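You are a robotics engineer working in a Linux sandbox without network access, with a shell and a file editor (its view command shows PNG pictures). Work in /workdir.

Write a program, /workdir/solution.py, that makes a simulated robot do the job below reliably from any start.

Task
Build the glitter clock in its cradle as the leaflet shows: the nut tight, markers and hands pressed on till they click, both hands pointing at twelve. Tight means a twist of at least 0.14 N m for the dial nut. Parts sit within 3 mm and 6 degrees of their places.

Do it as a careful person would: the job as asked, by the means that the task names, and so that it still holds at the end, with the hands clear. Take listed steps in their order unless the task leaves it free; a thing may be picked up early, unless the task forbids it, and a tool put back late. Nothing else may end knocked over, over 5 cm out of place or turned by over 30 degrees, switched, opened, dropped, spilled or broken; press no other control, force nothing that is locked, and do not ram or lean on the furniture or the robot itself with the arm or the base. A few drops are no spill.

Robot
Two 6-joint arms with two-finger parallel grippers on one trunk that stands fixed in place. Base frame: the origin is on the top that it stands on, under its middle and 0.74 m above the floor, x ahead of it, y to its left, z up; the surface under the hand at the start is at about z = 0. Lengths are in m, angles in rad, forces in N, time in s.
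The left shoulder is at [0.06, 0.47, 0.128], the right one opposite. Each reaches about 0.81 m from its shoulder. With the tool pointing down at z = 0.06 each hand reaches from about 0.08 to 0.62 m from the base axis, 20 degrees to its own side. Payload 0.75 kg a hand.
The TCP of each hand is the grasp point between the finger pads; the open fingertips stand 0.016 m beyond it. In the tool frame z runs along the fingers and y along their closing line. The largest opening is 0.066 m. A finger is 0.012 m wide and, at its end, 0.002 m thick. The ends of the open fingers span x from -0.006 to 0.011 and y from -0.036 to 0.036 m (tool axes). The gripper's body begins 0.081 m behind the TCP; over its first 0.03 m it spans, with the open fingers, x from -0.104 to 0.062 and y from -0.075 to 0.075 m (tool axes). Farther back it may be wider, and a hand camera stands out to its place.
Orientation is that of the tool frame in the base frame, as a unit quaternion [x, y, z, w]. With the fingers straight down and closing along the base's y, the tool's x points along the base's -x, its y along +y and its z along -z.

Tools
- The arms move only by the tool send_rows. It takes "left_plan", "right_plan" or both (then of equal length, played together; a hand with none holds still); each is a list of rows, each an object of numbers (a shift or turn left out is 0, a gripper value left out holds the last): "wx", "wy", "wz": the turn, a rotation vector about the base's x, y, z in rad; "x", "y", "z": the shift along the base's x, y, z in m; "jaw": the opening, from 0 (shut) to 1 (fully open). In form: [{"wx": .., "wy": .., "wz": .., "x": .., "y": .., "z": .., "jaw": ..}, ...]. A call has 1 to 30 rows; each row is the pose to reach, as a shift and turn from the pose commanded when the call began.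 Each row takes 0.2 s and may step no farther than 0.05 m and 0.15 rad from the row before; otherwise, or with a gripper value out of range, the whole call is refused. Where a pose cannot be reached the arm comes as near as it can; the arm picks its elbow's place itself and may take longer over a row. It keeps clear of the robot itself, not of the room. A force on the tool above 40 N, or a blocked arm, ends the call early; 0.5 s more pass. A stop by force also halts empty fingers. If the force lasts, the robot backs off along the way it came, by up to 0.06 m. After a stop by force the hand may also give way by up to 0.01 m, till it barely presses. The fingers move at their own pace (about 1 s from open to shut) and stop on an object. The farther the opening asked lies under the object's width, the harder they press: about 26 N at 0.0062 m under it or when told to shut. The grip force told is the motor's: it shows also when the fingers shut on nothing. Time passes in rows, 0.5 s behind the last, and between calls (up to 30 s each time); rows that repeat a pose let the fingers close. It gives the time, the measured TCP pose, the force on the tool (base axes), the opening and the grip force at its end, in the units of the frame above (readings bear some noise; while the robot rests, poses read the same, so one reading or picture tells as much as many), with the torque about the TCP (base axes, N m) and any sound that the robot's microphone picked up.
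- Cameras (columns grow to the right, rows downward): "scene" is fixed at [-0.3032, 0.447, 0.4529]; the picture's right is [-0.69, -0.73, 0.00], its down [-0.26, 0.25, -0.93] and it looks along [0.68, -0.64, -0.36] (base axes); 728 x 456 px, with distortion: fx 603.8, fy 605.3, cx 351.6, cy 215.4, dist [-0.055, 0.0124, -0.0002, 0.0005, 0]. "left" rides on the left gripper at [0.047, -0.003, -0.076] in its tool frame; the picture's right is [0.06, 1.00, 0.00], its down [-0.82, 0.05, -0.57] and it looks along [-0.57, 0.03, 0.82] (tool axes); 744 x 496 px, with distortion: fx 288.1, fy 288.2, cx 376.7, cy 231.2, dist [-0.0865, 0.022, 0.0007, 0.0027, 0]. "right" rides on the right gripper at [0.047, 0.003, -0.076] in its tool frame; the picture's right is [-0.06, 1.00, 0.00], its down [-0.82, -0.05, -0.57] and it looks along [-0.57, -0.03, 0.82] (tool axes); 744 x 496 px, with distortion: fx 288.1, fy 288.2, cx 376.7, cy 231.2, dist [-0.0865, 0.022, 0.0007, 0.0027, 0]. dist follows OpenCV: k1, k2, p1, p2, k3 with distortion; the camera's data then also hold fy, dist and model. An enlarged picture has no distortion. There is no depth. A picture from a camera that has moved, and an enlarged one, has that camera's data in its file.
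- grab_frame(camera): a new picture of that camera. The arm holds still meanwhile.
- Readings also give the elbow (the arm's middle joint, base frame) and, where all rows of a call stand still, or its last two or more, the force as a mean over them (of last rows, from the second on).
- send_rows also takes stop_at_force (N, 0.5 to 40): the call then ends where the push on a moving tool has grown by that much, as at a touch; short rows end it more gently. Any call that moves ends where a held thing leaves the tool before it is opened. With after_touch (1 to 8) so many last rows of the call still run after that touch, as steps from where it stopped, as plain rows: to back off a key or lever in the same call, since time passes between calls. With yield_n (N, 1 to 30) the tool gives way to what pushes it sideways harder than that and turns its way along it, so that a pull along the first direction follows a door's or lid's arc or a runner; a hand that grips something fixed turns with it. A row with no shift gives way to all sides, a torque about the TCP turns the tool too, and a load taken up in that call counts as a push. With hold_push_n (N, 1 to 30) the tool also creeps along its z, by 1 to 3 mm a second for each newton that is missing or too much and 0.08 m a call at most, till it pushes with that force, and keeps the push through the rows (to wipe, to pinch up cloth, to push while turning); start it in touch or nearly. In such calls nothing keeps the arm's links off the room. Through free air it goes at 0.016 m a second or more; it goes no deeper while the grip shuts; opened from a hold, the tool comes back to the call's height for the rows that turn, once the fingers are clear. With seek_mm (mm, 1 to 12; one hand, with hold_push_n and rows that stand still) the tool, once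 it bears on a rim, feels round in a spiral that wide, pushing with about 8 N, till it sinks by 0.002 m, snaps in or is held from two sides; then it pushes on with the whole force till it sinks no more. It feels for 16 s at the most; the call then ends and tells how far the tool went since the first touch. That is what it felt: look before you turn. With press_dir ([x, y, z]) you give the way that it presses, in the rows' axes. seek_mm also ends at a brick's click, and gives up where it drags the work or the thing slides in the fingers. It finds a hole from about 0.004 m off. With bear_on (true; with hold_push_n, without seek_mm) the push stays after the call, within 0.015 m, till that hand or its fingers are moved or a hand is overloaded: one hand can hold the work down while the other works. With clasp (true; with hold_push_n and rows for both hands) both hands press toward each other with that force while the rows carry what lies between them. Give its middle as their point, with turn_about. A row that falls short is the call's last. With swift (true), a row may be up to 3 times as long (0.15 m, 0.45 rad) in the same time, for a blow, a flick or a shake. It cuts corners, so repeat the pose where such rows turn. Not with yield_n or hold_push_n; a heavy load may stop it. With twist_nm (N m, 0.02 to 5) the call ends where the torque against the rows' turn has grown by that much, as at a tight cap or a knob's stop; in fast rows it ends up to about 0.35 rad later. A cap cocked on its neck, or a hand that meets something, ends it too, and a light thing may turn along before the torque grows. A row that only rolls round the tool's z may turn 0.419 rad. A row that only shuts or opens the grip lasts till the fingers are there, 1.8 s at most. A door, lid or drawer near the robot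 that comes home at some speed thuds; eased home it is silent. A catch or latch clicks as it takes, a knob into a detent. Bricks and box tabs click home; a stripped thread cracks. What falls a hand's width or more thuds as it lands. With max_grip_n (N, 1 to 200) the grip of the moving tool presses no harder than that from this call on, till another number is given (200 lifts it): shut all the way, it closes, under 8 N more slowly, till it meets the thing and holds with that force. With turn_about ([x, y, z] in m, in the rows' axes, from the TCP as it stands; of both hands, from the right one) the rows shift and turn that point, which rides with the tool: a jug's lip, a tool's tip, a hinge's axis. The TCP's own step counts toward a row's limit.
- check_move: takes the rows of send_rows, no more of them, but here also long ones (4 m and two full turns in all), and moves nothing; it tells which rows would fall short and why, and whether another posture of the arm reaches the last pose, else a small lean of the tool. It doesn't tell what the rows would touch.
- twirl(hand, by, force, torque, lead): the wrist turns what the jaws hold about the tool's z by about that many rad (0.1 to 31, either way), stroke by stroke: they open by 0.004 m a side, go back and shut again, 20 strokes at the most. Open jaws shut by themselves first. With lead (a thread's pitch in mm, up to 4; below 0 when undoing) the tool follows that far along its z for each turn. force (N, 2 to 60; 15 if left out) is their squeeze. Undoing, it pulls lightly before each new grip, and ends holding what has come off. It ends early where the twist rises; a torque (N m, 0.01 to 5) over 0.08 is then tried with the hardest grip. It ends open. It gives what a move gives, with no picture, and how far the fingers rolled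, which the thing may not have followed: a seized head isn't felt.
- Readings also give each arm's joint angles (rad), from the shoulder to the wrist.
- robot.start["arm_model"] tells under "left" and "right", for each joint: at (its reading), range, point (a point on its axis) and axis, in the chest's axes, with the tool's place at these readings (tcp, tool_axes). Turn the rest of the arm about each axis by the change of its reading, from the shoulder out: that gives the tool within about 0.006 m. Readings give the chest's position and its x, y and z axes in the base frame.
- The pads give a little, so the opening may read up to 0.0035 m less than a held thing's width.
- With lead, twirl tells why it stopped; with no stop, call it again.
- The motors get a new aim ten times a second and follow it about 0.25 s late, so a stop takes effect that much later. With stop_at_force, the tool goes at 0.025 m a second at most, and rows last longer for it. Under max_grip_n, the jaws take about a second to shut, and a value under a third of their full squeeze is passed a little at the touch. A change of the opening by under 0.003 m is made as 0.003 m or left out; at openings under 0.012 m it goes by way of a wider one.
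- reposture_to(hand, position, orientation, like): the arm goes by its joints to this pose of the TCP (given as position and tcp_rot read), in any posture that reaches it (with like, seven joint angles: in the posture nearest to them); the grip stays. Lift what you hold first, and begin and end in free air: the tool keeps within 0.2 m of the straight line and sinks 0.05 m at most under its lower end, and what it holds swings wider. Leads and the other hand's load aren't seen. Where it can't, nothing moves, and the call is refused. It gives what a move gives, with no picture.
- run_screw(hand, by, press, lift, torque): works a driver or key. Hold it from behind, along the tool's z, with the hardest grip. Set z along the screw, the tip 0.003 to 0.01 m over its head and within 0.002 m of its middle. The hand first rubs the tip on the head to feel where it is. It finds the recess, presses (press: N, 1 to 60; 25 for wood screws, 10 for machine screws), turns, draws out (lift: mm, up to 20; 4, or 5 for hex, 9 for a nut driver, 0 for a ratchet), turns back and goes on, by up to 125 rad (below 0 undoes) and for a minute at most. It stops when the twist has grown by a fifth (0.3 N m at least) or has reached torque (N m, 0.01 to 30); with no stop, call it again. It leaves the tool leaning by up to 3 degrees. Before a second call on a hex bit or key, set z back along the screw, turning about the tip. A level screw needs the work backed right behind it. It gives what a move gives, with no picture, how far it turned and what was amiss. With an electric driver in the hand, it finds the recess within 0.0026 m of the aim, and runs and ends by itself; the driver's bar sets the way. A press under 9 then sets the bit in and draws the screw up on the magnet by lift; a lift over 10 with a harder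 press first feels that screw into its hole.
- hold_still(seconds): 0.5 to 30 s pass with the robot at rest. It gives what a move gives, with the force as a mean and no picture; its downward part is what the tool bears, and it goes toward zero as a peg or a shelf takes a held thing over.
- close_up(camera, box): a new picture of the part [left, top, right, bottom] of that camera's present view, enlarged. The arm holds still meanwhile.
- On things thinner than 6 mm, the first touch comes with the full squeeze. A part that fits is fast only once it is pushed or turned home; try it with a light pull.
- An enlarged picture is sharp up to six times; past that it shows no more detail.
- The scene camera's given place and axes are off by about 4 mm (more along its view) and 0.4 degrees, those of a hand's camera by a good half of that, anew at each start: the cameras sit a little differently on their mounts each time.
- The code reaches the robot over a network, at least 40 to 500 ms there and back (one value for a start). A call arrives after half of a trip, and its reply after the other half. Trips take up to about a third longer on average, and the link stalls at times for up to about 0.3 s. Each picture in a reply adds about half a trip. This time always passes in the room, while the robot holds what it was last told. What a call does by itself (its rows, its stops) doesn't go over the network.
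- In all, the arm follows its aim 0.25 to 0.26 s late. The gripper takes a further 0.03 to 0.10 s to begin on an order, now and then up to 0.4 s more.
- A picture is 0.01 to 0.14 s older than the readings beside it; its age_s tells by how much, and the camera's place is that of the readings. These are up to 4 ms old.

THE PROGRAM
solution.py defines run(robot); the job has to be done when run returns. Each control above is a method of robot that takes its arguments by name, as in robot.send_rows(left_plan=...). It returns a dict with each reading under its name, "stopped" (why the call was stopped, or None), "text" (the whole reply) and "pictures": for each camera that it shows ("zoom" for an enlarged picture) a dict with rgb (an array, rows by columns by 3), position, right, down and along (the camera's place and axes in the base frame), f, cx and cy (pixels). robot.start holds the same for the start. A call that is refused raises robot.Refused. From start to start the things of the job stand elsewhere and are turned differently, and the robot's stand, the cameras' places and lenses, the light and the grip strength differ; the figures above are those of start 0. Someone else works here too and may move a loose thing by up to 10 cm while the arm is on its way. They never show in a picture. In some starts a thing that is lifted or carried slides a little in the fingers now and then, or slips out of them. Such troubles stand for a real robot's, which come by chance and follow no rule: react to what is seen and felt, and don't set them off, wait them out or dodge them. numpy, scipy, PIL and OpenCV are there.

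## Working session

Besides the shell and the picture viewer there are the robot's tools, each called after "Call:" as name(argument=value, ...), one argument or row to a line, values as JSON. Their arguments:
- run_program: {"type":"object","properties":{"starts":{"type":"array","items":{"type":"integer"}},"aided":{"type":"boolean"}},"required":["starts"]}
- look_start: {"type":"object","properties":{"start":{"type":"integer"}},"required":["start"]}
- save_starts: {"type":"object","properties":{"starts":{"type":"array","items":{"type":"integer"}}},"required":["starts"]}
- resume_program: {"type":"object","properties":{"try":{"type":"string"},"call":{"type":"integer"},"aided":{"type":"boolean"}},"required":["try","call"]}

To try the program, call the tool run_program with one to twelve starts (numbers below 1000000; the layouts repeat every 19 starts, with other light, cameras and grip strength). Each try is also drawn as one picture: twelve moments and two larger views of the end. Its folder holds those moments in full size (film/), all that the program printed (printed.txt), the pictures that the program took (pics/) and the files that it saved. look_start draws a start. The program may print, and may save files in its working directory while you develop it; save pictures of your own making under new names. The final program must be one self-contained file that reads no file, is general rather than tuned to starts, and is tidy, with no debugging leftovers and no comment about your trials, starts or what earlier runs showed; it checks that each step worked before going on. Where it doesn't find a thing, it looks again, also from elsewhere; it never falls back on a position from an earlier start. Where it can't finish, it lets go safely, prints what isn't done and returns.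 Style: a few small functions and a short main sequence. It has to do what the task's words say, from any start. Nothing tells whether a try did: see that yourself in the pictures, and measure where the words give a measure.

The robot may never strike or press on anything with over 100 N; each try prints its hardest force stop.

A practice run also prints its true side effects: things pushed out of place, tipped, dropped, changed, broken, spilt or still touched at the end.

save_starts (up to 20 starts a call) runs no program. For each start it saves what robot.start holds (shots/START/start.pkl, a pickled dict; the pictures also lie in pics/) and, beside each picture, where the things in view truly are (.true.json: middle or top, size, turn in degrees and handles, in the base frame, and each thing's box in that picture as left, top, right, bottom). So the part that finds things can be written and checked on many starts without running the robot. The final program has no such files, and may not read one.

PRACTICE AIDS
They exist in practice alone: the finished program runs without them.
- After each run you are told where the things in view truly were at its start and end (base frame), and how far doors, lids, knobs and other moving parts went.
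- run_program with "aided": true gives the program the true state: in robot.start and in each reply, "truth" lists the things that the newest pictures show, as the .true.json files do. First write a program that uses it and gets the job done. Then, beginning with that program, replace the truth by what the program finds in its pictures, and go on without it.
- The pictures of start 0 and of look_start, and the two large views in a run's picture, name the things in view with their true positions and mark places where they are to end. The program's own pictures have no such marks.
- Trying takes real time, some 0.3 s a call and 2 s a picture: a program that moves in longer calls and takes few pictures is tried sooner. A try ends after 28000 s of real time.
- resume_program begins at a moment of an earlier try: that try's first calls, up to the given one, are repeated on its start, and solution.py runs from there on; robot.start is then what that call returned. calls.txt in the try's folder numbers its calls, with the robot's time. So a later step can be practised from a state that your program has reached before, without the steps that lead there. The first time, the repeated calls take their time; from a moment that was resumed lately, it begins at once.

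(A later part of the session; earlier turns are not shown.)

View /tmp/m_scene0.png

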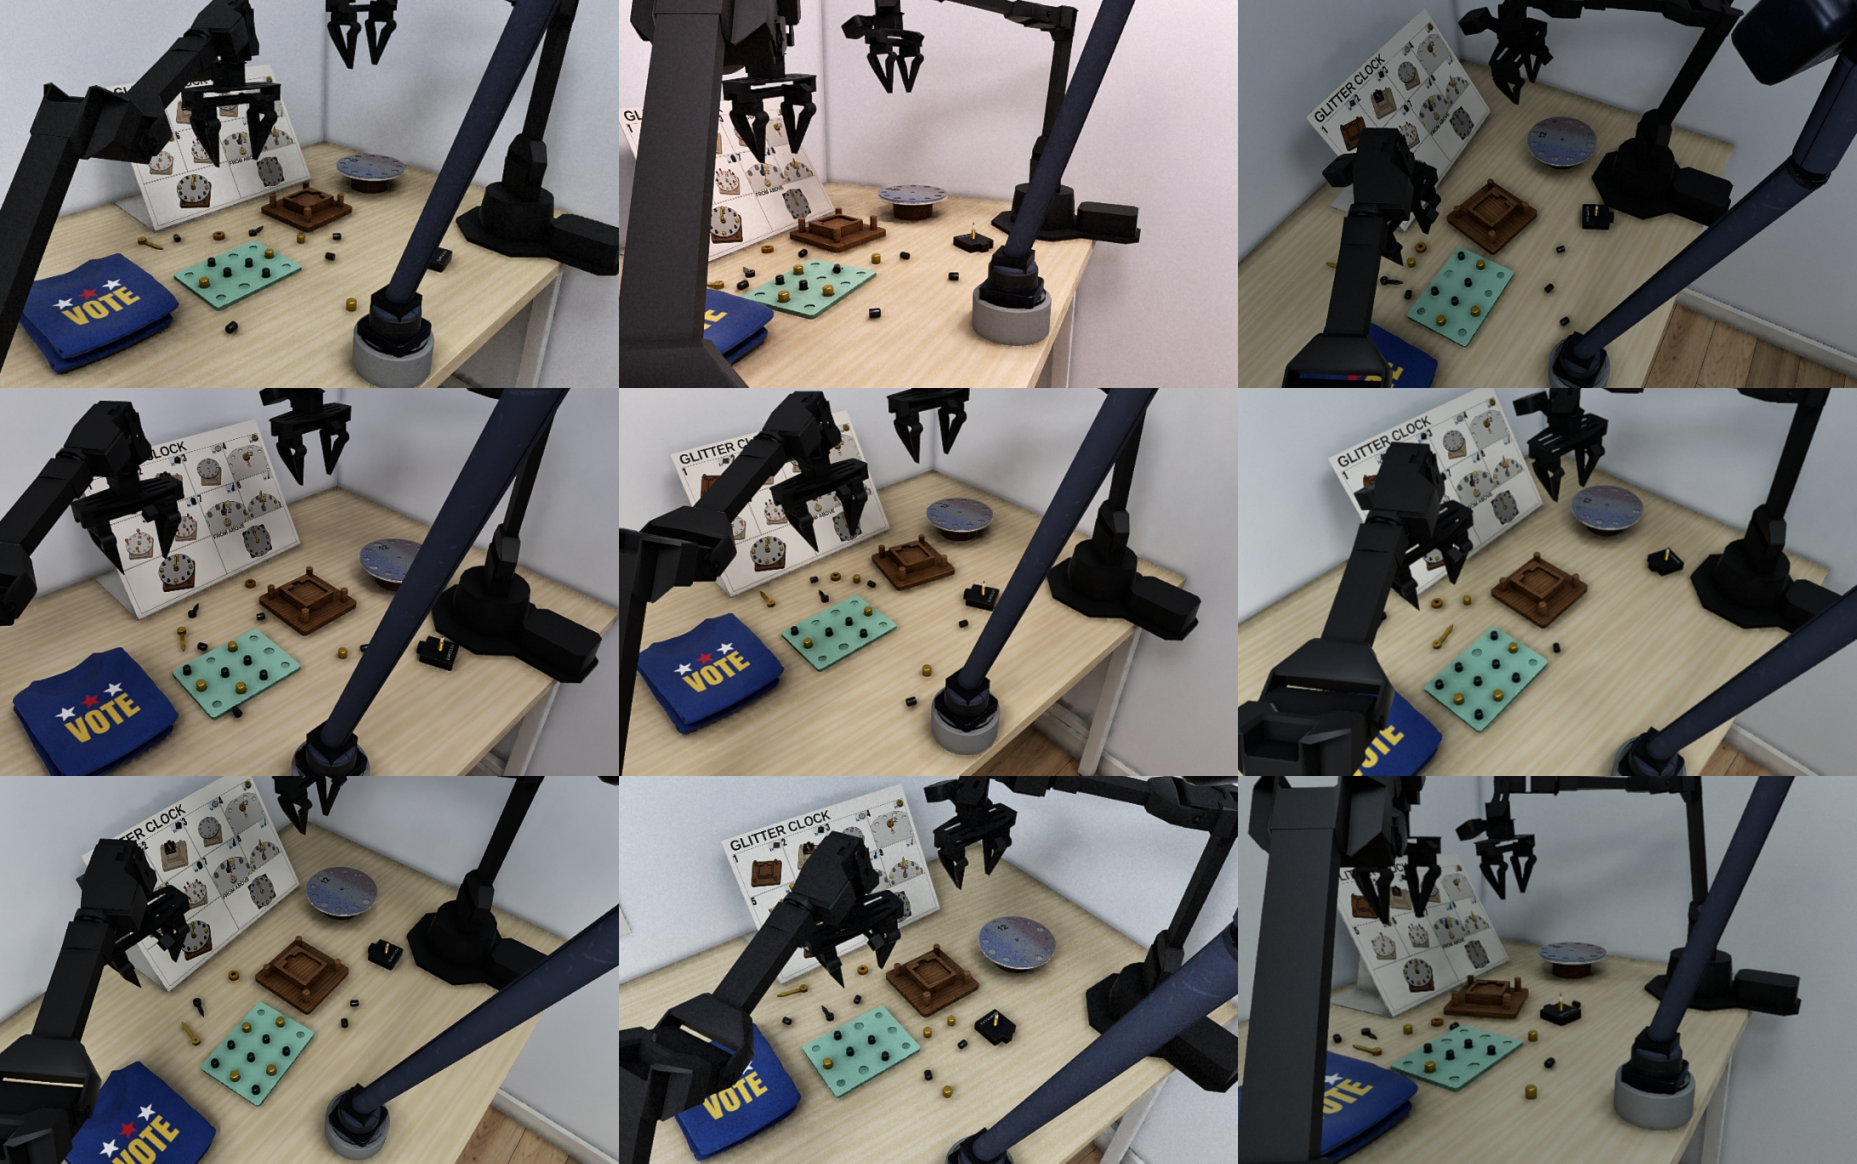

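View /tmp/m_scene1.png

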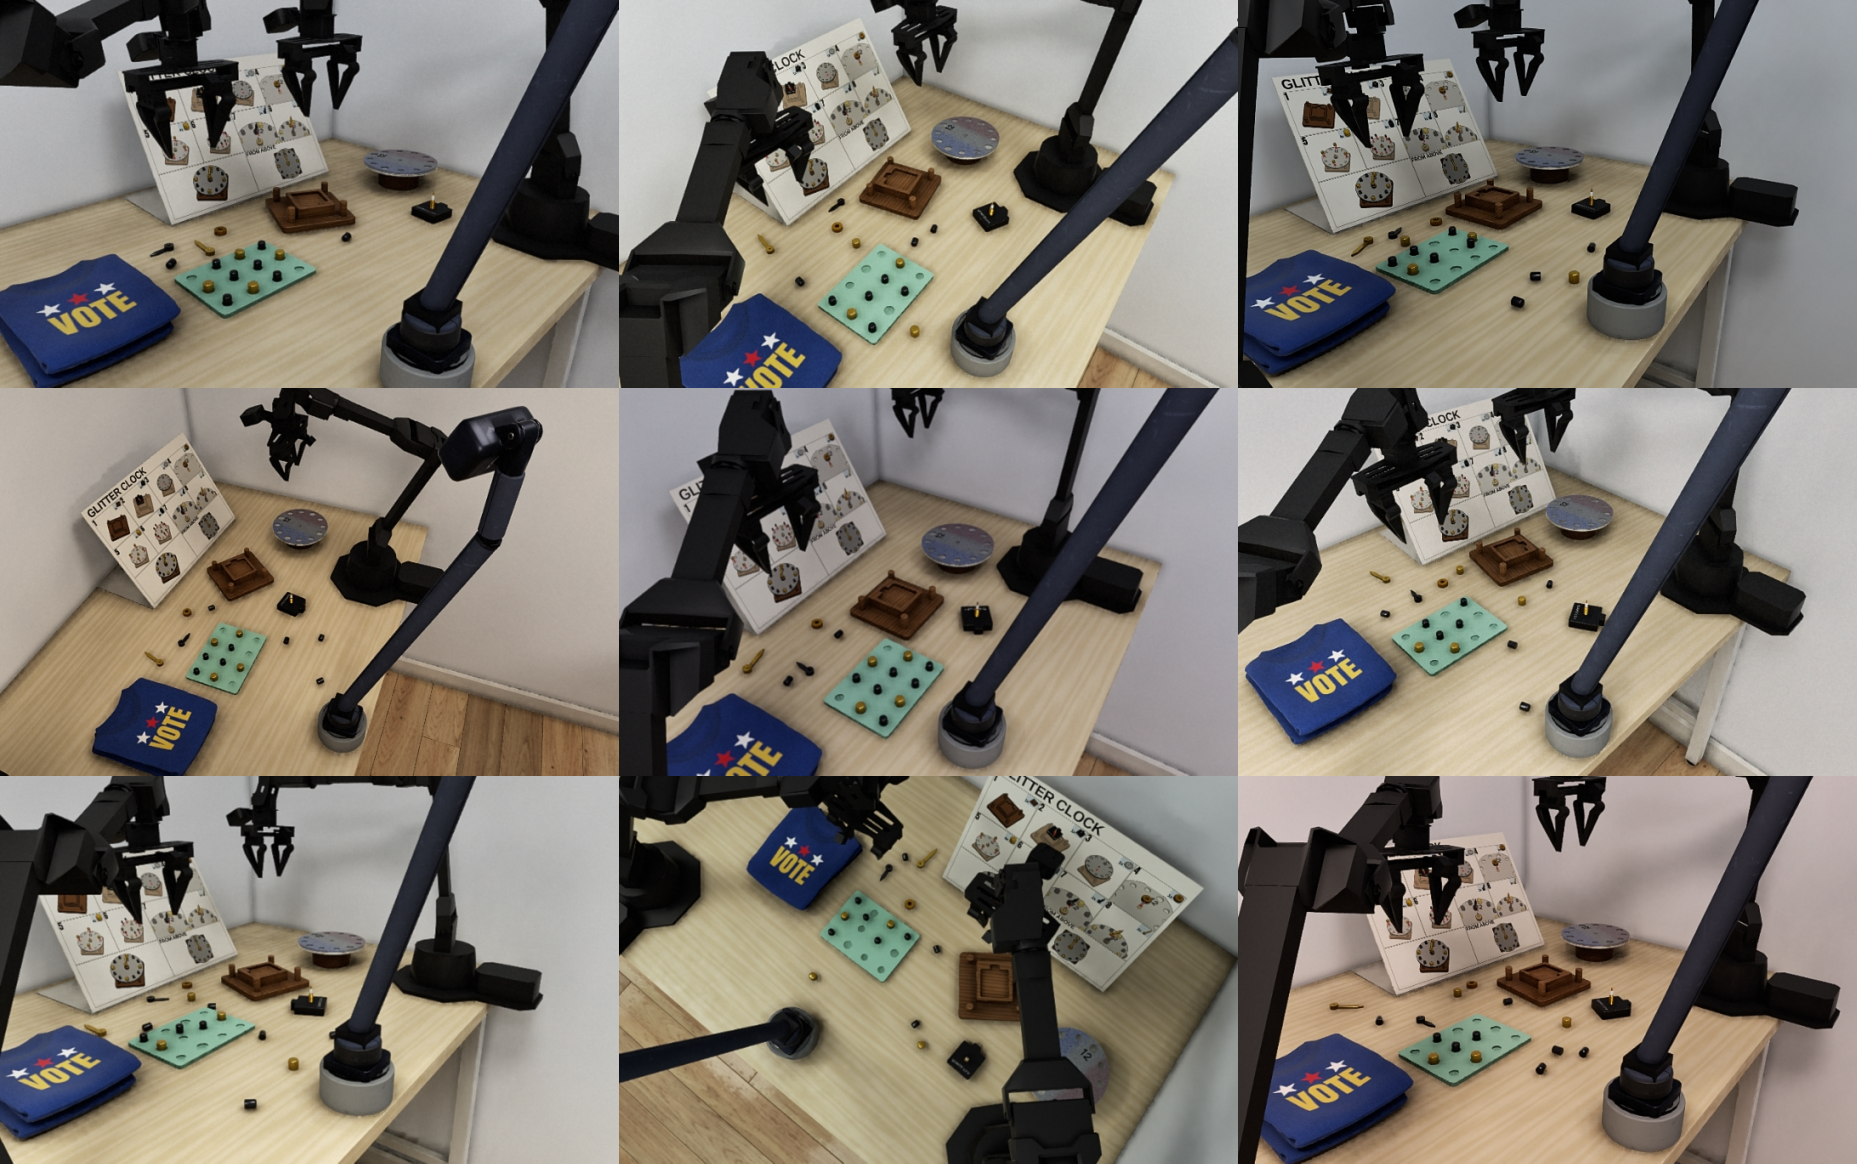

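```bash
cd /workdir; grep -E "marker|==" /tmp/sum.txt | sed -e 's/hour marker//; s/\[0.01[36], 0.01[36], 0.016\]//' | awk '/==/{print $1,$2,$3;next} /-90.0 tilt 0 \[0.004/{n++; next} {print}' | cut -c1-100; grep -vE "marker|==|cradle|movement|nut|dial" /tmp/sum.txt
```

```text
== start 0
   large  [0.113, -0.051, 0.008]  yaw 40.0 tilt 0 [0.0, 0.016] 
   large  [0.317, -0.142, 0.008]  yaw 90.0 tilt 0 [0.0, 0.016] 
   small  [0.192, 0.111, 0.007]  yaw 105.0 tilt 90 [0.0, 0.013] 
   small  [0.236, -0.134, 0.007]  yaw 20.0 tilt 90 [0.0, 0.013] 
   small  [0.278, -0.198, 0.007]  yaw -131.0 tilt 90 [0.0, 0.013] 
   small  [0.482, 0.025, 0.007]  yaw -17.0 tilt 90 [0.0, 0.013] 
== start 1
   large  [0.273, -0.123, 0.008]  yaw -121.0 tilt 0 [0.0, 0.016] 
   small  [0.124, -0.111, 0.007]  yaw 24.0 tilt 90 [0.0, 0.013] 
   small  [0.172, 0.055, 0.007]  yaw -145.0 tilt 90 [0.0, 0.013] 
   small  [0.237, -0.162, 0.007]  yaw -11.0 tilt 90 [0.0, 0.013] 
   small  [0.299, -0.043, 0.013]  yaw 29.0 tilt 90 [0.004, 0.022] 
   small  [0.4, 0.065, 0.007]  yaw 91.0 tilt 90 [0.0, 0.013] 
   small  [0.406, -0.09, 0.007]  yaw 102.0 tilt 90 [0.0, 0.013] 
== start 2
   large  [0.384, -0.049, 0.008]  yaw 153.0 tilt 0 [0.0, 0.016] 
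   small  [0.061, -0.077, 0.007]  yaw -115.0 tilt 90 [0.0, 0.013] 
   small  [0.117, -0.125, 0.007]  yaw -106.0 tilt 90 [0.0, 0.013] 
   small  [0.138, -0.215, 0.007]  yaw 48.0 tilt 90 [0.0, 0.013] 
   small  [0.345, 0.011, 0.007]  yaw -67.0 tilt 90 [0.0, 0.013] 
== start 3
   large  [0.168, -0.192, 0.008]  yaw 9.0 tilt 0 [0.0, 0.016] 
   large  [0.212, -0.009, 0.012]  yaw -91.0 tilt 0 [0.004, 0.02] 
   large  [0.258, 0.035, 0.012]  yaw -91.0 tilt 0 [0.004, 0.02] 
   large  [0.302, -0.055, 0.012]  yaw -91.0 tilt 0 [0.004, 0.02] 
   small  [0.153, -0.231, 0.007]  yaw 65.0 tilt 90 [0.0, 0.013] 
   small  [0.181, 0.022, 0.007]  yaw 83.0 tilt 90 [-0.002, 0.015] 
   small  [0.212, -0.054, 0.012]  yaw -91.0 tilt 0 [0.004, 0.02] 
   small  [0.257, -0.055, 0.012]  yaw -91.0 tilt 0 [0.004, 0.02] 
   small  [0.257, -0.01, 0.012]  yaw -91.0 tilt 0 [0.004, 0.02] 
   small  [0.303, 0.035, 0.012]  yaw -91.0 tilt 0 [0.004, 0.02] 
   small  [0.341, -0.019, 0.007]  yaw 115.0 tilt 90 [-0.002, 0.015] 
   small  [0.343, -0.148, 0.007]  yaw -113.0 tilt 90 [0.0, 0.013] 
== start 4
   large  [0.12, -0.035, 0.008]  yaw -131.0 tilt 0 [0.0, 0.016] 
   large  [0.416, -0.109, 0.008]  yaw -4.0 tilt 0 [0.0, 0.016] 
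   small  [0.088, 0.029, 0.007]  yaw 68.0 tilt 90 [0.0, 0.013] 
   small  [0.164, -0.171, 0.007]  yaw -105.0 tilt 90 [0.0, 0.013] 
   small  [0.38, -0.122, 0.007]  yaw -173.0 tilt 90 [0.0, 0.013] 
   small  [0.476, -0.042, 0.007]  yaw -105.0 tilt 90 [0.0, 0.013] 
== start 5
   large  [0.258, 0.037, 0.012]  yaw -88.0 tilt 0 [0.004, 0.02] 
   large  [0.301, 0.084, 0.012]  yaw -88.0 tilt 0 [0.004, 0.02] 
   large  [0.306, -0.051, 0.012]  yaw -88.0 tilt 0 [0.004, 0.02] 
   large  [0.457, -0.081, 0.008]  yaw -56.0 tilt 0 [0.0, 0.016] 
   small  [0.252, -0.105, 0.007]  yaw -43.0 tilt 90 [0.0, 0.013] 
   small  [0.256, 0.082, 0.012]  yaw -88.0 tilt 0 [0.004, 0.02] 
   small  [0.26, -0.008, 0.012]  yaw -88.0 tilt 0 [0.004, 0.02] 
   small  [0.303, 0.039, 0.012]  yaw -88.0 tilt 0 [0.004, 0.02] 
   small  [0.305, -0.006, 0.012]  yaw -88.0 tilt 0 [0.004, 0.02] 
   small  [0.346, 0.085, 0.012]  yaw -88.0 tilt 0 [0.004, 0.02] 
   small  [0.348, 0.04, 0.012]  yaw -88.0 tilt 0 [0.004, 0.02] 
   small  [0.351, -0.049, 0.012]  yaw -88.0 tilt 0 [0.004, 0.02] 
== start 6
   large  [0.172, 0.009, 0.012]  yaw -85.0 tilt 0 [0.004, 0.02] 
   large  [0.213, 0.058, 0.012]  yaw -85.0 tilt 0 [0.004, 0.02] 
   large  [0.225, -0.076, 0.012]  yaw -85.0 tilt 0 [0.004, 0.02] 
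   large  [0.266, -0.027, 0.012]  yaw -85.0 tilt 0 [0.004, 0.02] 
   small  [0.132, -0.153, 0.007]  yaw 132.0 tilt 90 [0.0, 0.013] 
   small  [0.145, -0.203, 0.007]  yaw 43.0 tilt 90 [0.0, 0.013] 
   small  [0.168, 0.054, 0.012]  yaw -85.0 tilt 0 [0.004, 0.02] 
   small  [0.176, -0.036, 0.012]  yaw -85.0 tilt 0 [0.004, 0.02] 
   small  [0.217, 0.013, 0.012]  yaw -85.0 tilt 0 [0.004, 0.02] 
   small  [0.221, -0.032, 0.012]  yaw -85.0 tilt 0 [0.004, 0.02] 
   small  [0.258, 0.062, 0.012]  yaw -85.0 tilt 0 [0.004, 0.02] 
   small  [0.262, 0.017, 0.012]  yaw -85.0 tilt 0 [0.004, 0.02] 
== start 7
   large  [0.144, -0.057, 0.008]  yaw -40.0 tilt 0 [0.0, 0.016] 
   large  [0.261, -0.159, 0.008]  yaw 175.0 tilt 0 [0.0, 0.016] 
   large  [0.264, -0.106, 0.008]  yaw -171.0 tilt 0 [0.0, 0.016] 
   small  [0.189, -0.051, 0.007]  yaw 157.0 tilt 90 [0.0, 0.013] 
   small  [0.206, -0.141, 0.007]  yaw 97.0 tilt 90 [0.0, 0.013] 
   small  [0.413, -0.044, 0.007]  yaw 131.0 tilt 90 [0.0, 0.013] 
   small  [0.443, 0.093, 0.007]  yaw -154.0 tilt 90 [0.0, 0.013] 
== start 8
   large  [0.15, 0.056, 0.008]  yaw 51.0 tilt 0 [0.0, 0.016] 
   large  [0.24, -0.098, 0.008]  yaw -94.0 tilt 0 [0.0, 0.016] 
   large  [0.44, -0.012, 0.008]  yaw 125.0 tilt 0 [0.0, 0.016] 
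   small  [0.17, -0.03, 0.007]  yaw 93.0 tilt 90 [0.0, 0.013] 
   small  [0.244, -0.267, 0.007]  yaw -19.0 tilt 90 [0.0, 0.013] 
   small  [0.38, -0.063, 0.007]  yaw 43.0 tilt 90 [0.0, 0.013] 
   small  [0.517, 0.075, 0.007]  yaw 153.0 tilt 90 [0.0, 0.013] 
== start 9
   small  [0.284, -0.188, 0.007]  yaw 105.0 tilt 90 [0.0, 0.013] 
   small  [0.41, 0.08, 0.007]  yaw 122.0 tilt 90 [0.0, 0.013] 
== start 10
   large  [0.103, 0.041, 0.008]  yaw 109.0 tilt 0 [0.0, 0.016] 
   large  [0.309, -0.048, 0.008]  yaw -48.0 tilt 0 [0.0, 0.016] 
   small  [0.209, -0.171, 0.007]  yaw -72.0 tilt 90 [0.0, 0.013] 
   small  [0.219, -0.118, 0.007]  yaw 111.0 tilt 90 [0.0, 0.013] 
   small  [0.331, 0.081, 0.007]  yaw 170.0 tilt 90 [0.0, 0.013] 
== start 11
   large  [0.101, -0.042, 0.008]  yaw 153.0 tilt 0 [0.0, 0.016] 
   large  [0.399, 0.011, 0.008]  yaw -82.0 tilt 0 [0.0, 0.016] 
   small  [0.127, -0.145, 0.007]  yaw -74.0 tilt 90 [0.0, 0.013] 
   small  [0.131, 0.056, 0.007]  yaw -178.0 tilt 90 [0.0, 0.013] 
   small  [0.151, -0.015, 0.007]  yaw 36.0 tilt 90 [0.0, 0.013] 
   small  [0.293, -0.035, 0.015]  yaw 40.0 tilt 0 [0.007, 0.023] 
== start 12
   small  [0.081, -0.098, 0.007]  yaw 46.0 tilt 90 [0.0, 0.013] 
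   small  [0.118, -0.218, 0.007]  yaw 91.0 tilt 90 [0.0, 0.013] 
   small  [0.194, -0.181, 0.007]  yaw -83.0 tilt 90 [0.0, 0.013] 
   small  [0.414, -0.213, 0.007]  yaw -129.0 tilt 90 [0.0, 0.013] 
== start 13
   small  [0.315, 0.067, 0.007]  yaw -75.0 tilt 90 [0.0, 0.013] 
   small  [0.316, -0.068, 0.007]  yaw -91.0 tilt 90 [0.0, 0.013] 
== start 14
   large  [0.28, -0.145, 0.008]  yaw 138.0 tilt 0 [0.0, 0.016] 
   large  [0.45, -0.12, 0.008]  yaw 88.0 tilt 0 [0.0, 0.016] 
   small  [0.084, 0.03, 0.007]  yaw -158.0 tilt 90 [0.0, 0.013] 
   small  [0.203, -0.049, 0.007]  yaw 22.0 tilt 90 [0.0, 0.013] 
   small  [0.281, -0.225, 0.007]  yaw -55.0 tilt 90 [0.0, 0.013] 
   small  [0.436, 0.071, 0.007]  yaw -154.0 tilt 90 [0.0, 0.013] 
== start 15
   large  [0.11, -0.005, 0.008]  yaw 117.0 tilt 0 [0.0, 0.016] 
   large  [0.428, -0.094, 0.008]  yaw -180.0 tilt 0 [0.0, 0.016] 
   small  [0.095, 0.109, 0.007]  yaw -140.0 tilt 90 [0.0, 0.013] 
   small  [0.112, -0.122, 0.007]  yaw 57.0 tilt 90 [0.0, 0.013] 
   small  [0.209, -0.052, 0.007]  yaw -55.0 tilt 90 [0.0, 0.013] 
   small  [0.327, 0.024, 0.015]  yaw -89.0 tilt 0 [0.007, 0.023] 
   small  [0.363, -0.086, 0.007]  yaw 43.0 tilt 90 [0.0, 0.013] 
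   small  [0.391, 0.043, 0.007]  yaw 84.0 tilt 90 [0.0, 0.013] 
== start 16
   large  [0.116, 0.047, 0.008]  yaw 117.0 tilt 0 [0.0, 0.016] 
   large  [0.14, -0.217, 0.008]  yaw -11.0 tilt 0 [0.0, 0.016] 
   small  [0.166, -0.182, 0.007]  yaw 165.0 tilt 90 [0.0, 0.013] 
   small  [0.283, 0.04, 0.015]  yaw 113.0 tilt 0 [0.007, 0.023] 
   small  [0.319, -0.122, 0.007]  yaw -125.0 tilt 90 [0.0, 0.013] 
   small  [0.448, 0.062, 0.007]  yaw -133.0 tilt 90 [0.0, 0.013] 
== start 17
   large  [0.229, -0.151, 0.008]  yaw -138.0 tilt 0 [0.0, 0.016] 
   large  [0.465, -0.113, 0.008]  yaw -33.0 tilt 0 [0.0, 0.016] 
   small  [0.15, -0.091, 0.007]  yaw -77.0 tilt 90 [0.0, 0.013] 
   small  [0.173, -0.012, 0.007]  yaw -72.0 tilt 90 [0.0, 0.013] 
   small  [0.186, -0.068, 0.007]  yaw 7.0 tilt 90 [0.0, 0.013] 
   small  [0.364, -0.148, 0.007]  yaw -111.0 tilt 90 [0.0, 0.013] 
   small  [0.485, 0.053, 0.007]  yaw -37.0 tilt 90 [0.0, 0.013] 
== start 18
   large  [0.151, -0.064, 0.008]  yaw 35.0 tilt 0 [0.0, 0.016] 
   small  [0.104, -0.009, 0.007]  yaw 64.0 tilt 90 [0.0, 0.013] 
   small  [0.194, 0.032, 0.007]  yaw -152.0 tilt 90 [0.0, 0.013] 
   small  [0.295, -0.133, 0.007]  yaw -96.0 tilt 90 [0.0, 0.013] 
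   small  [0.416, 0.054, 0.007]  yaw -25.0 tilt 90 [0.0, 0.013] 
   small  [0.441, -0.063, 0.007]  yaw 144.0 tilt 90 [0.0, 0.013] 
```

```bash
cd /workdir; cat > solution.py <<'E'
import numpy as np, os, time
from scipy.spatial.transform import Rotation as Rot
def run(robot):
    print(os.getcwd(), os.listdir('.'), os.path.exists('/workdir/shots'))
    print([k for k in robot.start]); print(dir(robot))
    for k,v in robot.start.items():
        if k=='truth': print(v)
    p=np.array(robot.start['right_position'])
    tgt=np.array([0.42,-0.19,0.27])
    d=tgt-p
    rows=[dict(x=d[0]*s,y=d[1]*s,z=d[2]*s,wy=-0.25*s) for s in np.linspace(0.1,1,10)]
    lrows=[dict(y=0.25*s,x=-0.05*s,z=0.03*s) for s in np.linspace(0.1,1,10)]
    t0=time.time()
    r=robot.send_rows(left_plan=lrows,right_plan=rows)
    print(r['text'], list(r), list(r['pictures']), time.time()-t0)
    t0=time.time()
    r=robot.grab_frame(camera='right')
    print(r['text'], list(r), list(r['pictures']), time.time()-t0)
    for box in ([250,150,500,320],[250,280,500,450]):
        t0=time.time()
        r=robot.close_up(camera='right',box=box)
        print(r['text'], list(r), {k:(v if k!='rgb' else v.shape) for k,v in r['pictures']['zoom'].items()}, time.time()-t0)
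E
```

```text
(no output)
```

Call:
run_program(
  starts=[0],
  aided=true,
)

```text
start 0: the program ran to its end; ended at 4 s after 4 calls; force stops 0; side effects: none; picture: runs/003_start0/film.png
truly, at the start (base frame, m): clock cradle middle [0.404, -0.241, 0.021], turned -178.0 degrees; clock movement middle [0.113, -0.256, 0.024], turned -76.0 degrees; glitter clock dial middle [0.408, -0.453, 0.05], turned -84.0 degrees; dial nut middle [0.437, -0.04, 0.005], turned -122.0 degrees; small hour marker middle [0.192, 0.111, 0.007], turned 105.0 degrees; small hour marker middle [0.308, 0.034, 0.012], turned -90.0 degrees; large hour marker middle [0.308, 0.079, 0.012], turned -90.0 degrees; small hour marker middle [0.353, 0.034, 0.012], turned -90.0 degrees; small hour marker middle [0.263, -0.011, 0.012], turned -90.0 degrees; large hour marker middle [0.308, -0.056, 0.012], turned -90.0 degrees; small hour marker middle [0.236, -0.134, 0.007], turned 20.0 degrees; small hour marker middle [0.308, -0.011, 0.012], turned -90.0 degrees; large hour marker middle [0.317, -0.142, 0.008], turned 90.0 degrees; small hour marker middle [0.482, 0.025, 0.007], turned -17.0 degrees; small hour marker middle [0.278, -0.198, 0.007], turned -131.0 degrees; large hour marker middle [0.113, -0.051, 0.008], turned 40.0 degrees
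truly, at the end (base frame, m): clock cradle middle [0.404, -0.241, 0.021], turned -178.0 degrees; clock movement middle [0.113, -0.256, 0.024], turned -76.0 degrees; glitter clock dial middle [0.408, -0.453, 0.05], turned -84.0 degrees; dial nut middle [0.437, -0.04, 0.005], turned -122.0 degrees; small hour marker middle [0.192, 0.111, 0.007], turned 105.0 degrees; small hour marker middle [0.308, 0.034, 0.012], turned -90.0 degrees; large hour marker middle [0.308, 0.079, 0.012], turned -90.0 degrees; small hour marker middle [0.353, 0.034, 0.012], turned -90.0 degrees; small hour marker middle [0.263, -0.011, 0.012], turned -90.0 degrees; large hour marker middle [0.308, -0.056, 0.012], turned -90.0 degrees; small hour marker middle [0.236, -0.134, 0.007], turned 20.0 degrees; small hour marker middle [0.308, -0.011, 0.012], turned -90.0 degrees; large hour marker middle [0.317, -0.142, 0.008], turned 90.0 degrees; small hour marker middle [0.482, 0.025, 0.007], turned -17.0 degrees; small hour marker middle [0.278, -0.198, 0.007], turned -131.0 degrees; large hour marker middle [0.113, -0.051, 0.008], turned 40.0 degrees
 'small hour marker', 'centre': [0.278, -0.198, 0.007], 'size': [0.013, 0.013, 0.016], 'yaw': -131.0, 'tilt': 90, 'foot_top_z': [0.0, 0.013]}, {'name': 'large hour marker', 'centre': [0.113, -0.051, 0.008], 'size': [0.016, 0.016, 0.016], 'yaw': 40.0, 'tilt': 0, 'foot_top_z': [0.0, 0.016]}]
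t: 2.7
left_position: [0.2419, 0.2519, 0.253]
left_tcp_rot: [0.0, 1.0, 0.004, -0.003]
left_ft_force: [4.8, -5.4, 2.6]
left_torque: [-0.13, -0.18, 0.01]
left_width: 0.0661
left_grip_force: 0.2
left_joint angles: [0.876, -0.239, 0.0, 1.747, 0.0, 1.644, 0.874]
left_elbow: [0.051, 0.48, 0.434]
right_position: [0.4146, -0.191, 0.2691]
right_tcp_rot: [-0.003, 0.993, -0.003, 0.117]
right_ft_force: [-7.6, -6.5, -5.0]
right_torque: [-0.09, 0.17, -0.04]
right_width: 0.0661
right_grip_force: 0.0
right_joint angles: [0.738, 0.213, 0.0, 1.176, -0.162, 1.581, 0.716]
right_elbow: [0.1499, -0.3879, 0.409]
left joints allow a turn about the tool's z of: [3.84, -2.094]
right joints allow a turn about the tool's z of: [2.269, -3.665]
chest position: [0.0001, -0.0, 0.1279]
chest axes: [[1.0, 0.0, 0.0], [0.0, 1.0, 0.0], [0.0, 0.0, 1.0]] ['stopped', 'text', 't', 'left_position', 'left_tcp_rot', 'left_ft_force', 'left_torque', 'left_width', 'left_grip_force', 'left_joint angles', 'left_elbow', 'right_position', 'right_tcp_rot', 'right_ft_force', 'right_torque', 'right_width', 'right_grip_force', 'right_joint angles', 'right_elbow', "left joints allow a turn about the tool's z of", "right joints allow a turn about the tool's z of", 'chest position', 'chest axes', 'truth', 'pictures'] [] 0.6087510585784912
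taken ['stopped', 'text', 'taken', 'truth', 'pictures'] ['right'] 0.6220006942749023
2.87 times; it has an f, cx and cy of its own ['stopped', 'text', '2.87 times; it has an f, cx and cy of its own', 'truth', 'pictures'] {'position': array([ 0.3518, -0.188 ,  0.3322]), 'right': array([0.0518, 0.9987, 0.0078]), 'down': array([ 0.659 , -0.0401,  0.7511]), 'along': array([ 0.7503, -0.0338, -0.6601]), 'f': 826.0, 'cx': 378.7, 'cy': 239.1, 'age_s': 0.027, 'rgb': (500, 744, 3)} 0.4787769317626953
2.72 times; it has an f, cx and cy of its own ['stopped', 'text', '2.72 times; it has an f, cx and cy of its own', 'truth', 'pictures'] {'position': array([ 0.3519, -0.188 ,  0.3323]), 'right': array([0.0519, 0.9986, 0.008 ]), 'down': array([ 0.6587, -0.0403,  0.7513]), 'along': array([ 0.7506, -0.0337, -0.6599]), 'f': 785.0, 'cx': 379.9, 'cy': -133.4, 'age_s': 0.024, 'rgb': (500, 744, 3)} 0.44464111328125
```

```bash
cd /workdir; ls -R runs/003_start0; head -c 900 runs/003_start0/printed.txt; cat runs/003_start0/calls.txt
```

```text
runs/003_start0:
calls.txt
film
film.png
pics
printed.txt
solution.py

runs/003_start0/film:
00_0s.png
01_0s.png
02_0s.png
03_0s.png
04_0s.png
05_0s.png
06_4s.png
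07_4s.png
08_4s.png
09_4s.png
10_4s.png
11_4s.png

runs/003_start0/pics:
000_left.json
000_left.png
000_right.json
000_right.png
000_scene.json
000_scene.png
002_right.json
002_right.png
003_zoom.json
003_zoom.png
004_zoom.json
004_zoom.png
/workdir/runs/003_start0 ['.link', 'solution.py', 'printed.txt', 'pics'] True
['stopped', 'text', 't', 'left_position', 'left_tcp_rot', 'left_ft_force', 'left_torque', 'left_width', 'left_grip_force', 'left_joint angles', 'left_elbow', 'right_position', 'right_tcp_rot', 'right_ft_force', 'right_torque', 'right_width', 'right_grip_force', 'right_joint angles', 'right_elbow', 'chest position', 'chest axes', 'truth', 'pictures', 'arm_model']
['Refused', '__class__', '__delattr__', '__dict__', '__dir__', '__doc__', '__eq__', '__firstlineno__', '__format__', '__ge__', '__getattr__', '__getattribute__', '__getstate__', '__gt__', '__hash__', '__init__', '__init_subclass__', '__le__', '__lt__', '__module__', '__ne__', '__new__', '__reduce__', '__reduce_ex__', '__repr__', '__setattr__', '__sizeof__', '__static_attributes__', '__str__', '__subclasshook__', '__weakref__', '_answer', '_n', 'start']
1 2.7 s send_rows
2 3.0 s grab_frame
3 3.4 s close_up
4 3.9 s close_up
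```

View /workdir/runs/003_start0/pics/002_right.png

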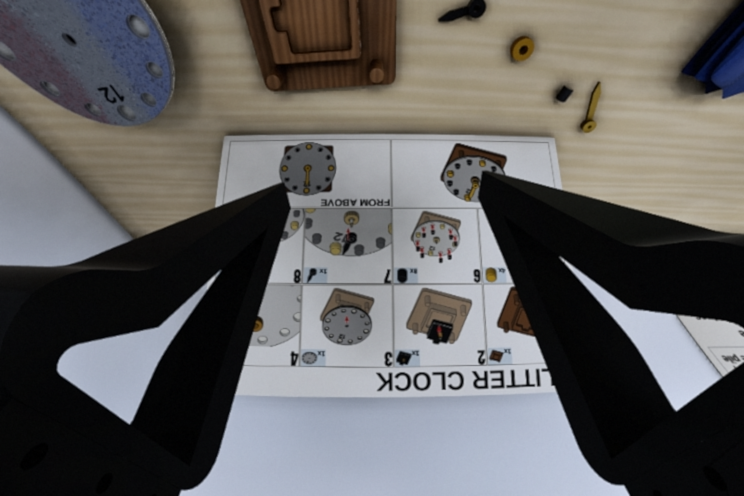

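```bash
cd /workdir; python3 -c "
import cv2,numpy as np
a=cv2.imread('runs/003_start0/pics/003_zoom.png');b=cv2.imread('runs/003_start0/pics/004_zoom.png')
cv2.imwrite('/tmp/a.png',cv2.resize(np.vstack([a,b])[::-1,::-1],None,fx=1.5,fy=1.5,interpolation=cv2.INTER_CUBIC))"
```

```text
(no output)
```

View /tmp/a.png

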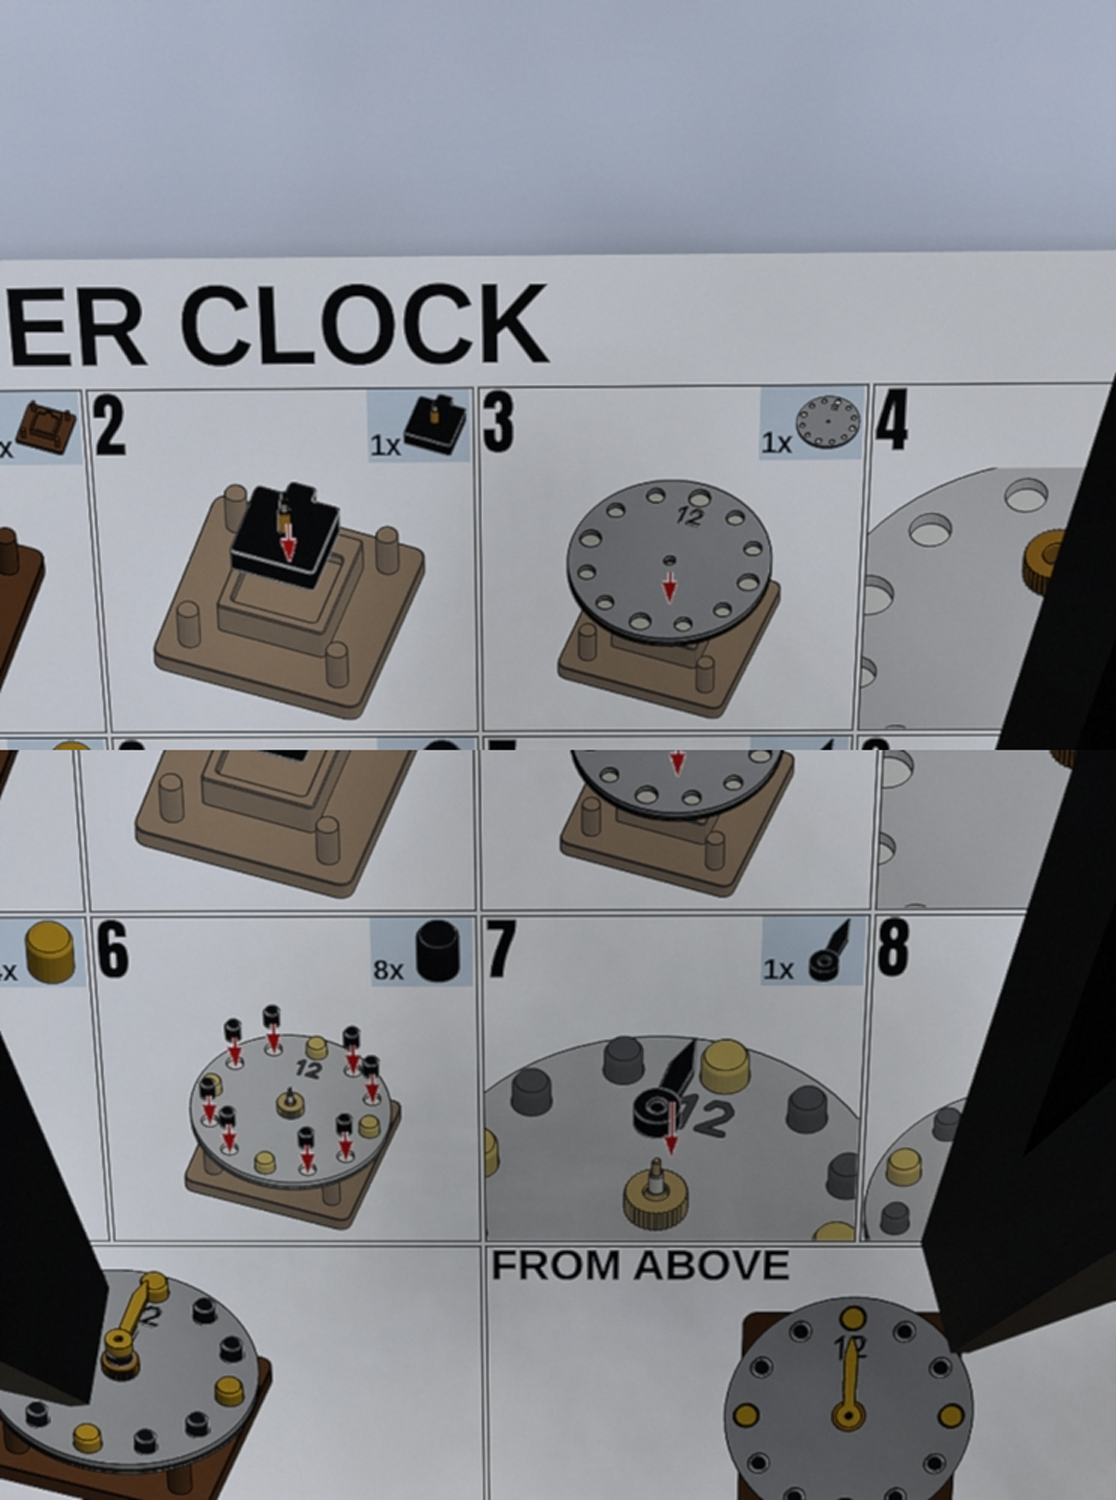

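```bash
mkdir -p /workdir/dev; cd /workdir; cat > dev/dl.py <<'E'
import numpy as np, cv2, pickle, os
from scipy.spatial.transform import Rotation as Rot
np.set_printoptions(precision=4,suppress=True,linewidth=160)
DOWN=np.diag([-1.,1,-1])
def Rz(a): return Rot.from_rotvec([0,0,a]).as_matrix()
def Ry(a): return Rot.from_rotvec([0,a,0]).as_matrix()
def Rx(a): return Rot.from_rotvec([a,0,0]).as_matrix()
def ori(yaw=0,pitch=0): return Rz(np.radians(yaw))@Ry(-np.radians(pitch))@DOWN
class Arm:
    def __init__(s,robot,side):
        s.r=robot; s.side=side; s.upd(robot.start)
    def upd(s,r):
        k=s.side+'_'
        s.last=r
        s.p=np.array(r[k+'position']); s.R=Rot.from_quat(r[k+'tcp_rot']).as_matrix()
        s.f=np.array(r[k+'ft_force']); s.w=r[k+'width']; s.q=np.array(r[k+'joint angles']); s.tq=np.array(r[k+'torque']); s.g=r[k+'grip_force']
    def rows(s,d,w=(0,0,0),jaw=None,step=0.04,n=None,hold=0):
        d=np.array(d,float); w=np.array(w,float)
        n=n or max(1,int(np.ceil(max(np.linalg.norm(d)/step,np.linalg.norm(w)/0.14))))
        out=[]
        for t in list(np.arange(1,n+1)/n)+[1]*hold:
            row=dict(zip(('x','y','z','wx','wy','wz'),[float(v) for v in np.r_[d,w]*t]))
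            if jaw is not None: row['jaw']=float(jaw)
            out.append(row)
        return out
    def send(s,rows,**k):
        r=s.r.send_rows(**{s.side+'_plan':rows},**k); s.upd(r)
        if r['stopped']: print('STOPPED',r['stopped'])
        return r
    def rel(s,d,w=(0,0,0),jaw=None,step=0.04,n=None,hold=0,**k):
        return s.send(s.rows(d,w,jaw,step,n,hold),**k)
    def go(s,p,R=None,jaw=None,step=0.04,**k):
        w=np.zeros(3) if R is None else Rot.from_matrix(R@s.R.T).as_rotvec()
        return s.rel(np.array(p)-s.p,w,jaw,step,**k)
    def pic(s):
        return s.r.grab_frame(camera=s.side)
    def zoom(s,box):
        return s.r.close_up(camera=s.side,box=[int(b) for b in box])
def proj(c,P):
    P=np.atleast_2d(P)-c['position']; X=P@np.array([c['right'],c['down'],c['along']]).T
    K=np.array([[c['f'],0,c['cx']],[0,c.get('fy',c['f']),c['cy']],[0,0,1]])
    return cv2.projectPoints(X,np.zeros(3),np.zeros(3),K,np.array(c.get('dist',np.zeros(5)),float))[0][:,0]
def look_pose(target,dist,yaw,tilt):
    """tool pose whose camera axis passes through target; tilt: camera axis from vertical (deg), toward yaw"""
    R=ori(yaw,tilt-34.8)
    along=R@np.array([-0.57,-0.03,0.82]); c=np.array(target)-along*dist
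    return c-R@np.array([0.047,0.003,-0.076]),R
E
cat > solution.py <<'E'
import sys; sys.path.insert(0,'/workdir/dev')
from dl import *
def run(robot):
    L=Arm(robot,'left'); R=Arm(robot,'right')
    L.go([0.42,0.2,0.25],ori(0,45))
    r=L.pic()
    L.zoom([280,100,464,222]);L.zoom([280,200,464,322])
    L.go([0.25,0.4,0.25],ori(0,0))
    R.go([0.40,-0.19,0.22],ori(0,40))
    R.pic()
    for u in (220,320,420):
        for v in (10,90):
            R.zoom([u,v,u+124,v+83])
E
```

```text
(no output)
```

Call:
run_program(
  starts=[0],
)

```text
start 0: the program ran to its end; ended at 11 s after 13 calls; force stops 0; side effects: none; picture: runs/004_start0/film.png
truly, at the start (base frame, m): clock cradle middle [0.404, -0.241, 0.021], turned -178.0 degrees; clock movement middle [0.113, -0.256, 0.024], turned -76.0 degrees; glitter clock dial middle [0.408, -0.453, 0.05], turned -84.0 degrees; dial nut middle [0.437, -0.04, 0.005], turned -122.0 degrees; small hour marker middle [0.192, 0.111, 0.007], turned 105.0 degrees; small hour marker middle [0.308, 0.034, 0.012], turned -90.0 degrees; large hour marker middle [0.308, 0.079, 0.012], turned -90.0 degrees; small hour marker middle [0.353, 0.034, 0.012], turned -90.0 degrees; small hour marker middle [0.263, -0.011, 0.012], turned -90.0 degrees; large hour marker middle [0.308, -0.056, 0.012], turned -90.0 degrees; small hour marker middle [0.236, -0.134, 0.007], turned 20.0 degrees; small hour marker middle [0.308, -0.011, 0.012], turned -90.0 degrees; large hour marker middle [0.317, -0.142, 0.008], turned 90.0 degrees; small hour marker middle [0.482, 0.025, 0.007], turned -17.0 degrees; small hour marker middle [0.278, -0.198, 0.007], turned -131.0 degrees; large hour marker middle [0.113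, -0.051, 0.008], turned 40.0 degrees
truly, at the end (base frame, m): clock cradle middle [0.404, -0.241, 0.021], turned -178.0 degrees; clock movement middle [0.113, -0.256, 0.024], turned -76.0 degrees; glitter clock dial middle [0.408, -0.453, 0.05], turned -84.0 degrees; dial nut middle [0.437, -0.04, 0.005], turned -122.0 degrees; small hour marker middle [0.192, 0.111, 0.007], turned 105.0 degrees; small hour marker middle [0.308, 0.034, 0.012], turned -90.0 degrees; large hour marker middle [0.308, 0.079, 0.012], turned -90.0 degrees; small hour marker middle [0.353, 0.034, 0.012], turned -90.0 degrees; small hour marker middle [0.263, -0.011, 0.012], turned -90.0 degrees; large hour marker middle [0.308, -0.056, 0.012], turned -90.0 degrees; small hour marker middle [0.236, -0.134, 0.007], turned 20.0 degrees; small hour marker middle [0.308, -0.011, 0.012], turned -90.0 degrees; large hour marker middle [0.317, -0.142, 0.008], turned 90.0 degrees; small hour marker middle [0.482, 0.025, 0.007], turned -17.0 degrees; small hour marker middle [0.278, -0.198, 0.007], turned -131.0 degrees; large hour marker middle [0.113, -0.051, 0.008], turned 40.0 degrees
```

```bash
cd /workdir; cat > dev/mont.py <<'E'
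import sys,cv2,numpy as np,glob
# mont.py out cols scale [r] files...
out,cols,sc=sys.argv[1],int(sys.argv[2]),float(sys.argv[3]); fs=sys.argv[4:]
rot=fs[0]=='r'
if rot: fs=fs[1:]
ims=[]
for f in fs:
    im=cv2.imread(f)
    if rot: im=im[::-1,::-1].copy()
    im=cv2.resize(im,None,fx=sc,fy=sc,interpolation=cv2.INTER_AREA if sc<1 else cv2.INTER_CUBIC)
    cv2.putText(im,f.split('/')[-1][:-4],(3,14),0,0.5,(0,0,255),1); ims.append(im)
h=max(i.shape[0] for i in ims); w=max(i.shape[1] for i in ims)
rows=(len(ims)+cols-1)//cols
M=np.zeros((rows*h,cols*w,3),np.uint8)
for k,i in enumerate(ims): M[k//cols*h:k//cols*h+i.shape[0],k%cols*w:k%cols*w+i.shape[1]]=i
cv2.imwrite(out,M)
E
ls runs/004_start0/pics/*.png; python3 dev/mont.py /tmp/a.png 2 1 r runs/004_start0/pics/00[2347]*.png;  python3 dev/mont.py /tmp/b.png 3 0.8 r runs/004_start0/pics/{013,011,009,012,010,008}*.png
```

```text
runs/004_start0/pics/000_left.png
runs/004_start0/pics/000_right.png
runs/004_start0/pics/000_scene.png
runs/004_start0/pics/002_left.png
runs/004_start0/pics/003_zoom.png
runs/004_start0/pics/004_zoom.png
runs/004_start0/pics/008_right.png
runs/004_start0/pics/009_zoom.png
runs/004_start0/pics/010_zoom.png
runs/004_start0/pics/011_zoom.png
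runs/004_start0/pics/012_zoom.png
runs/004_start0/pics/013_zoom.png
runs/004_start0/pics/014_zoom.png
```

View /tmp/a.png

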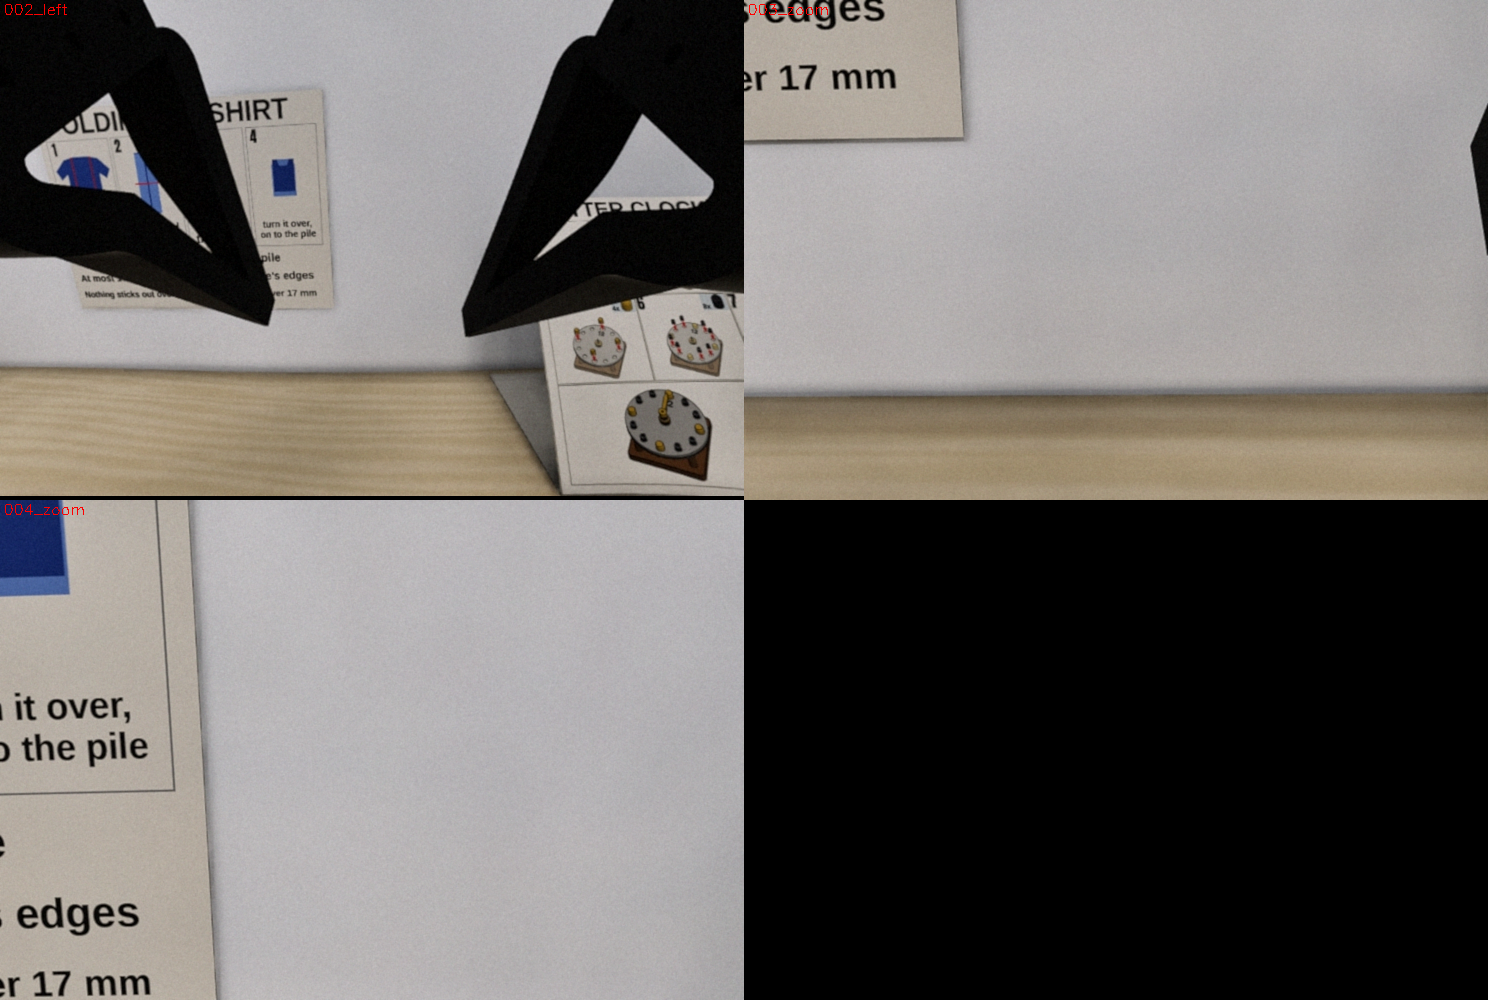

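```bash
cd /workdir; python3 dev/mont.py /tmp/b.png 3 0.8 r runs/004_start0/pics/{014,012,010,013,011,009,008}*.png
```

```text
(no output)
```

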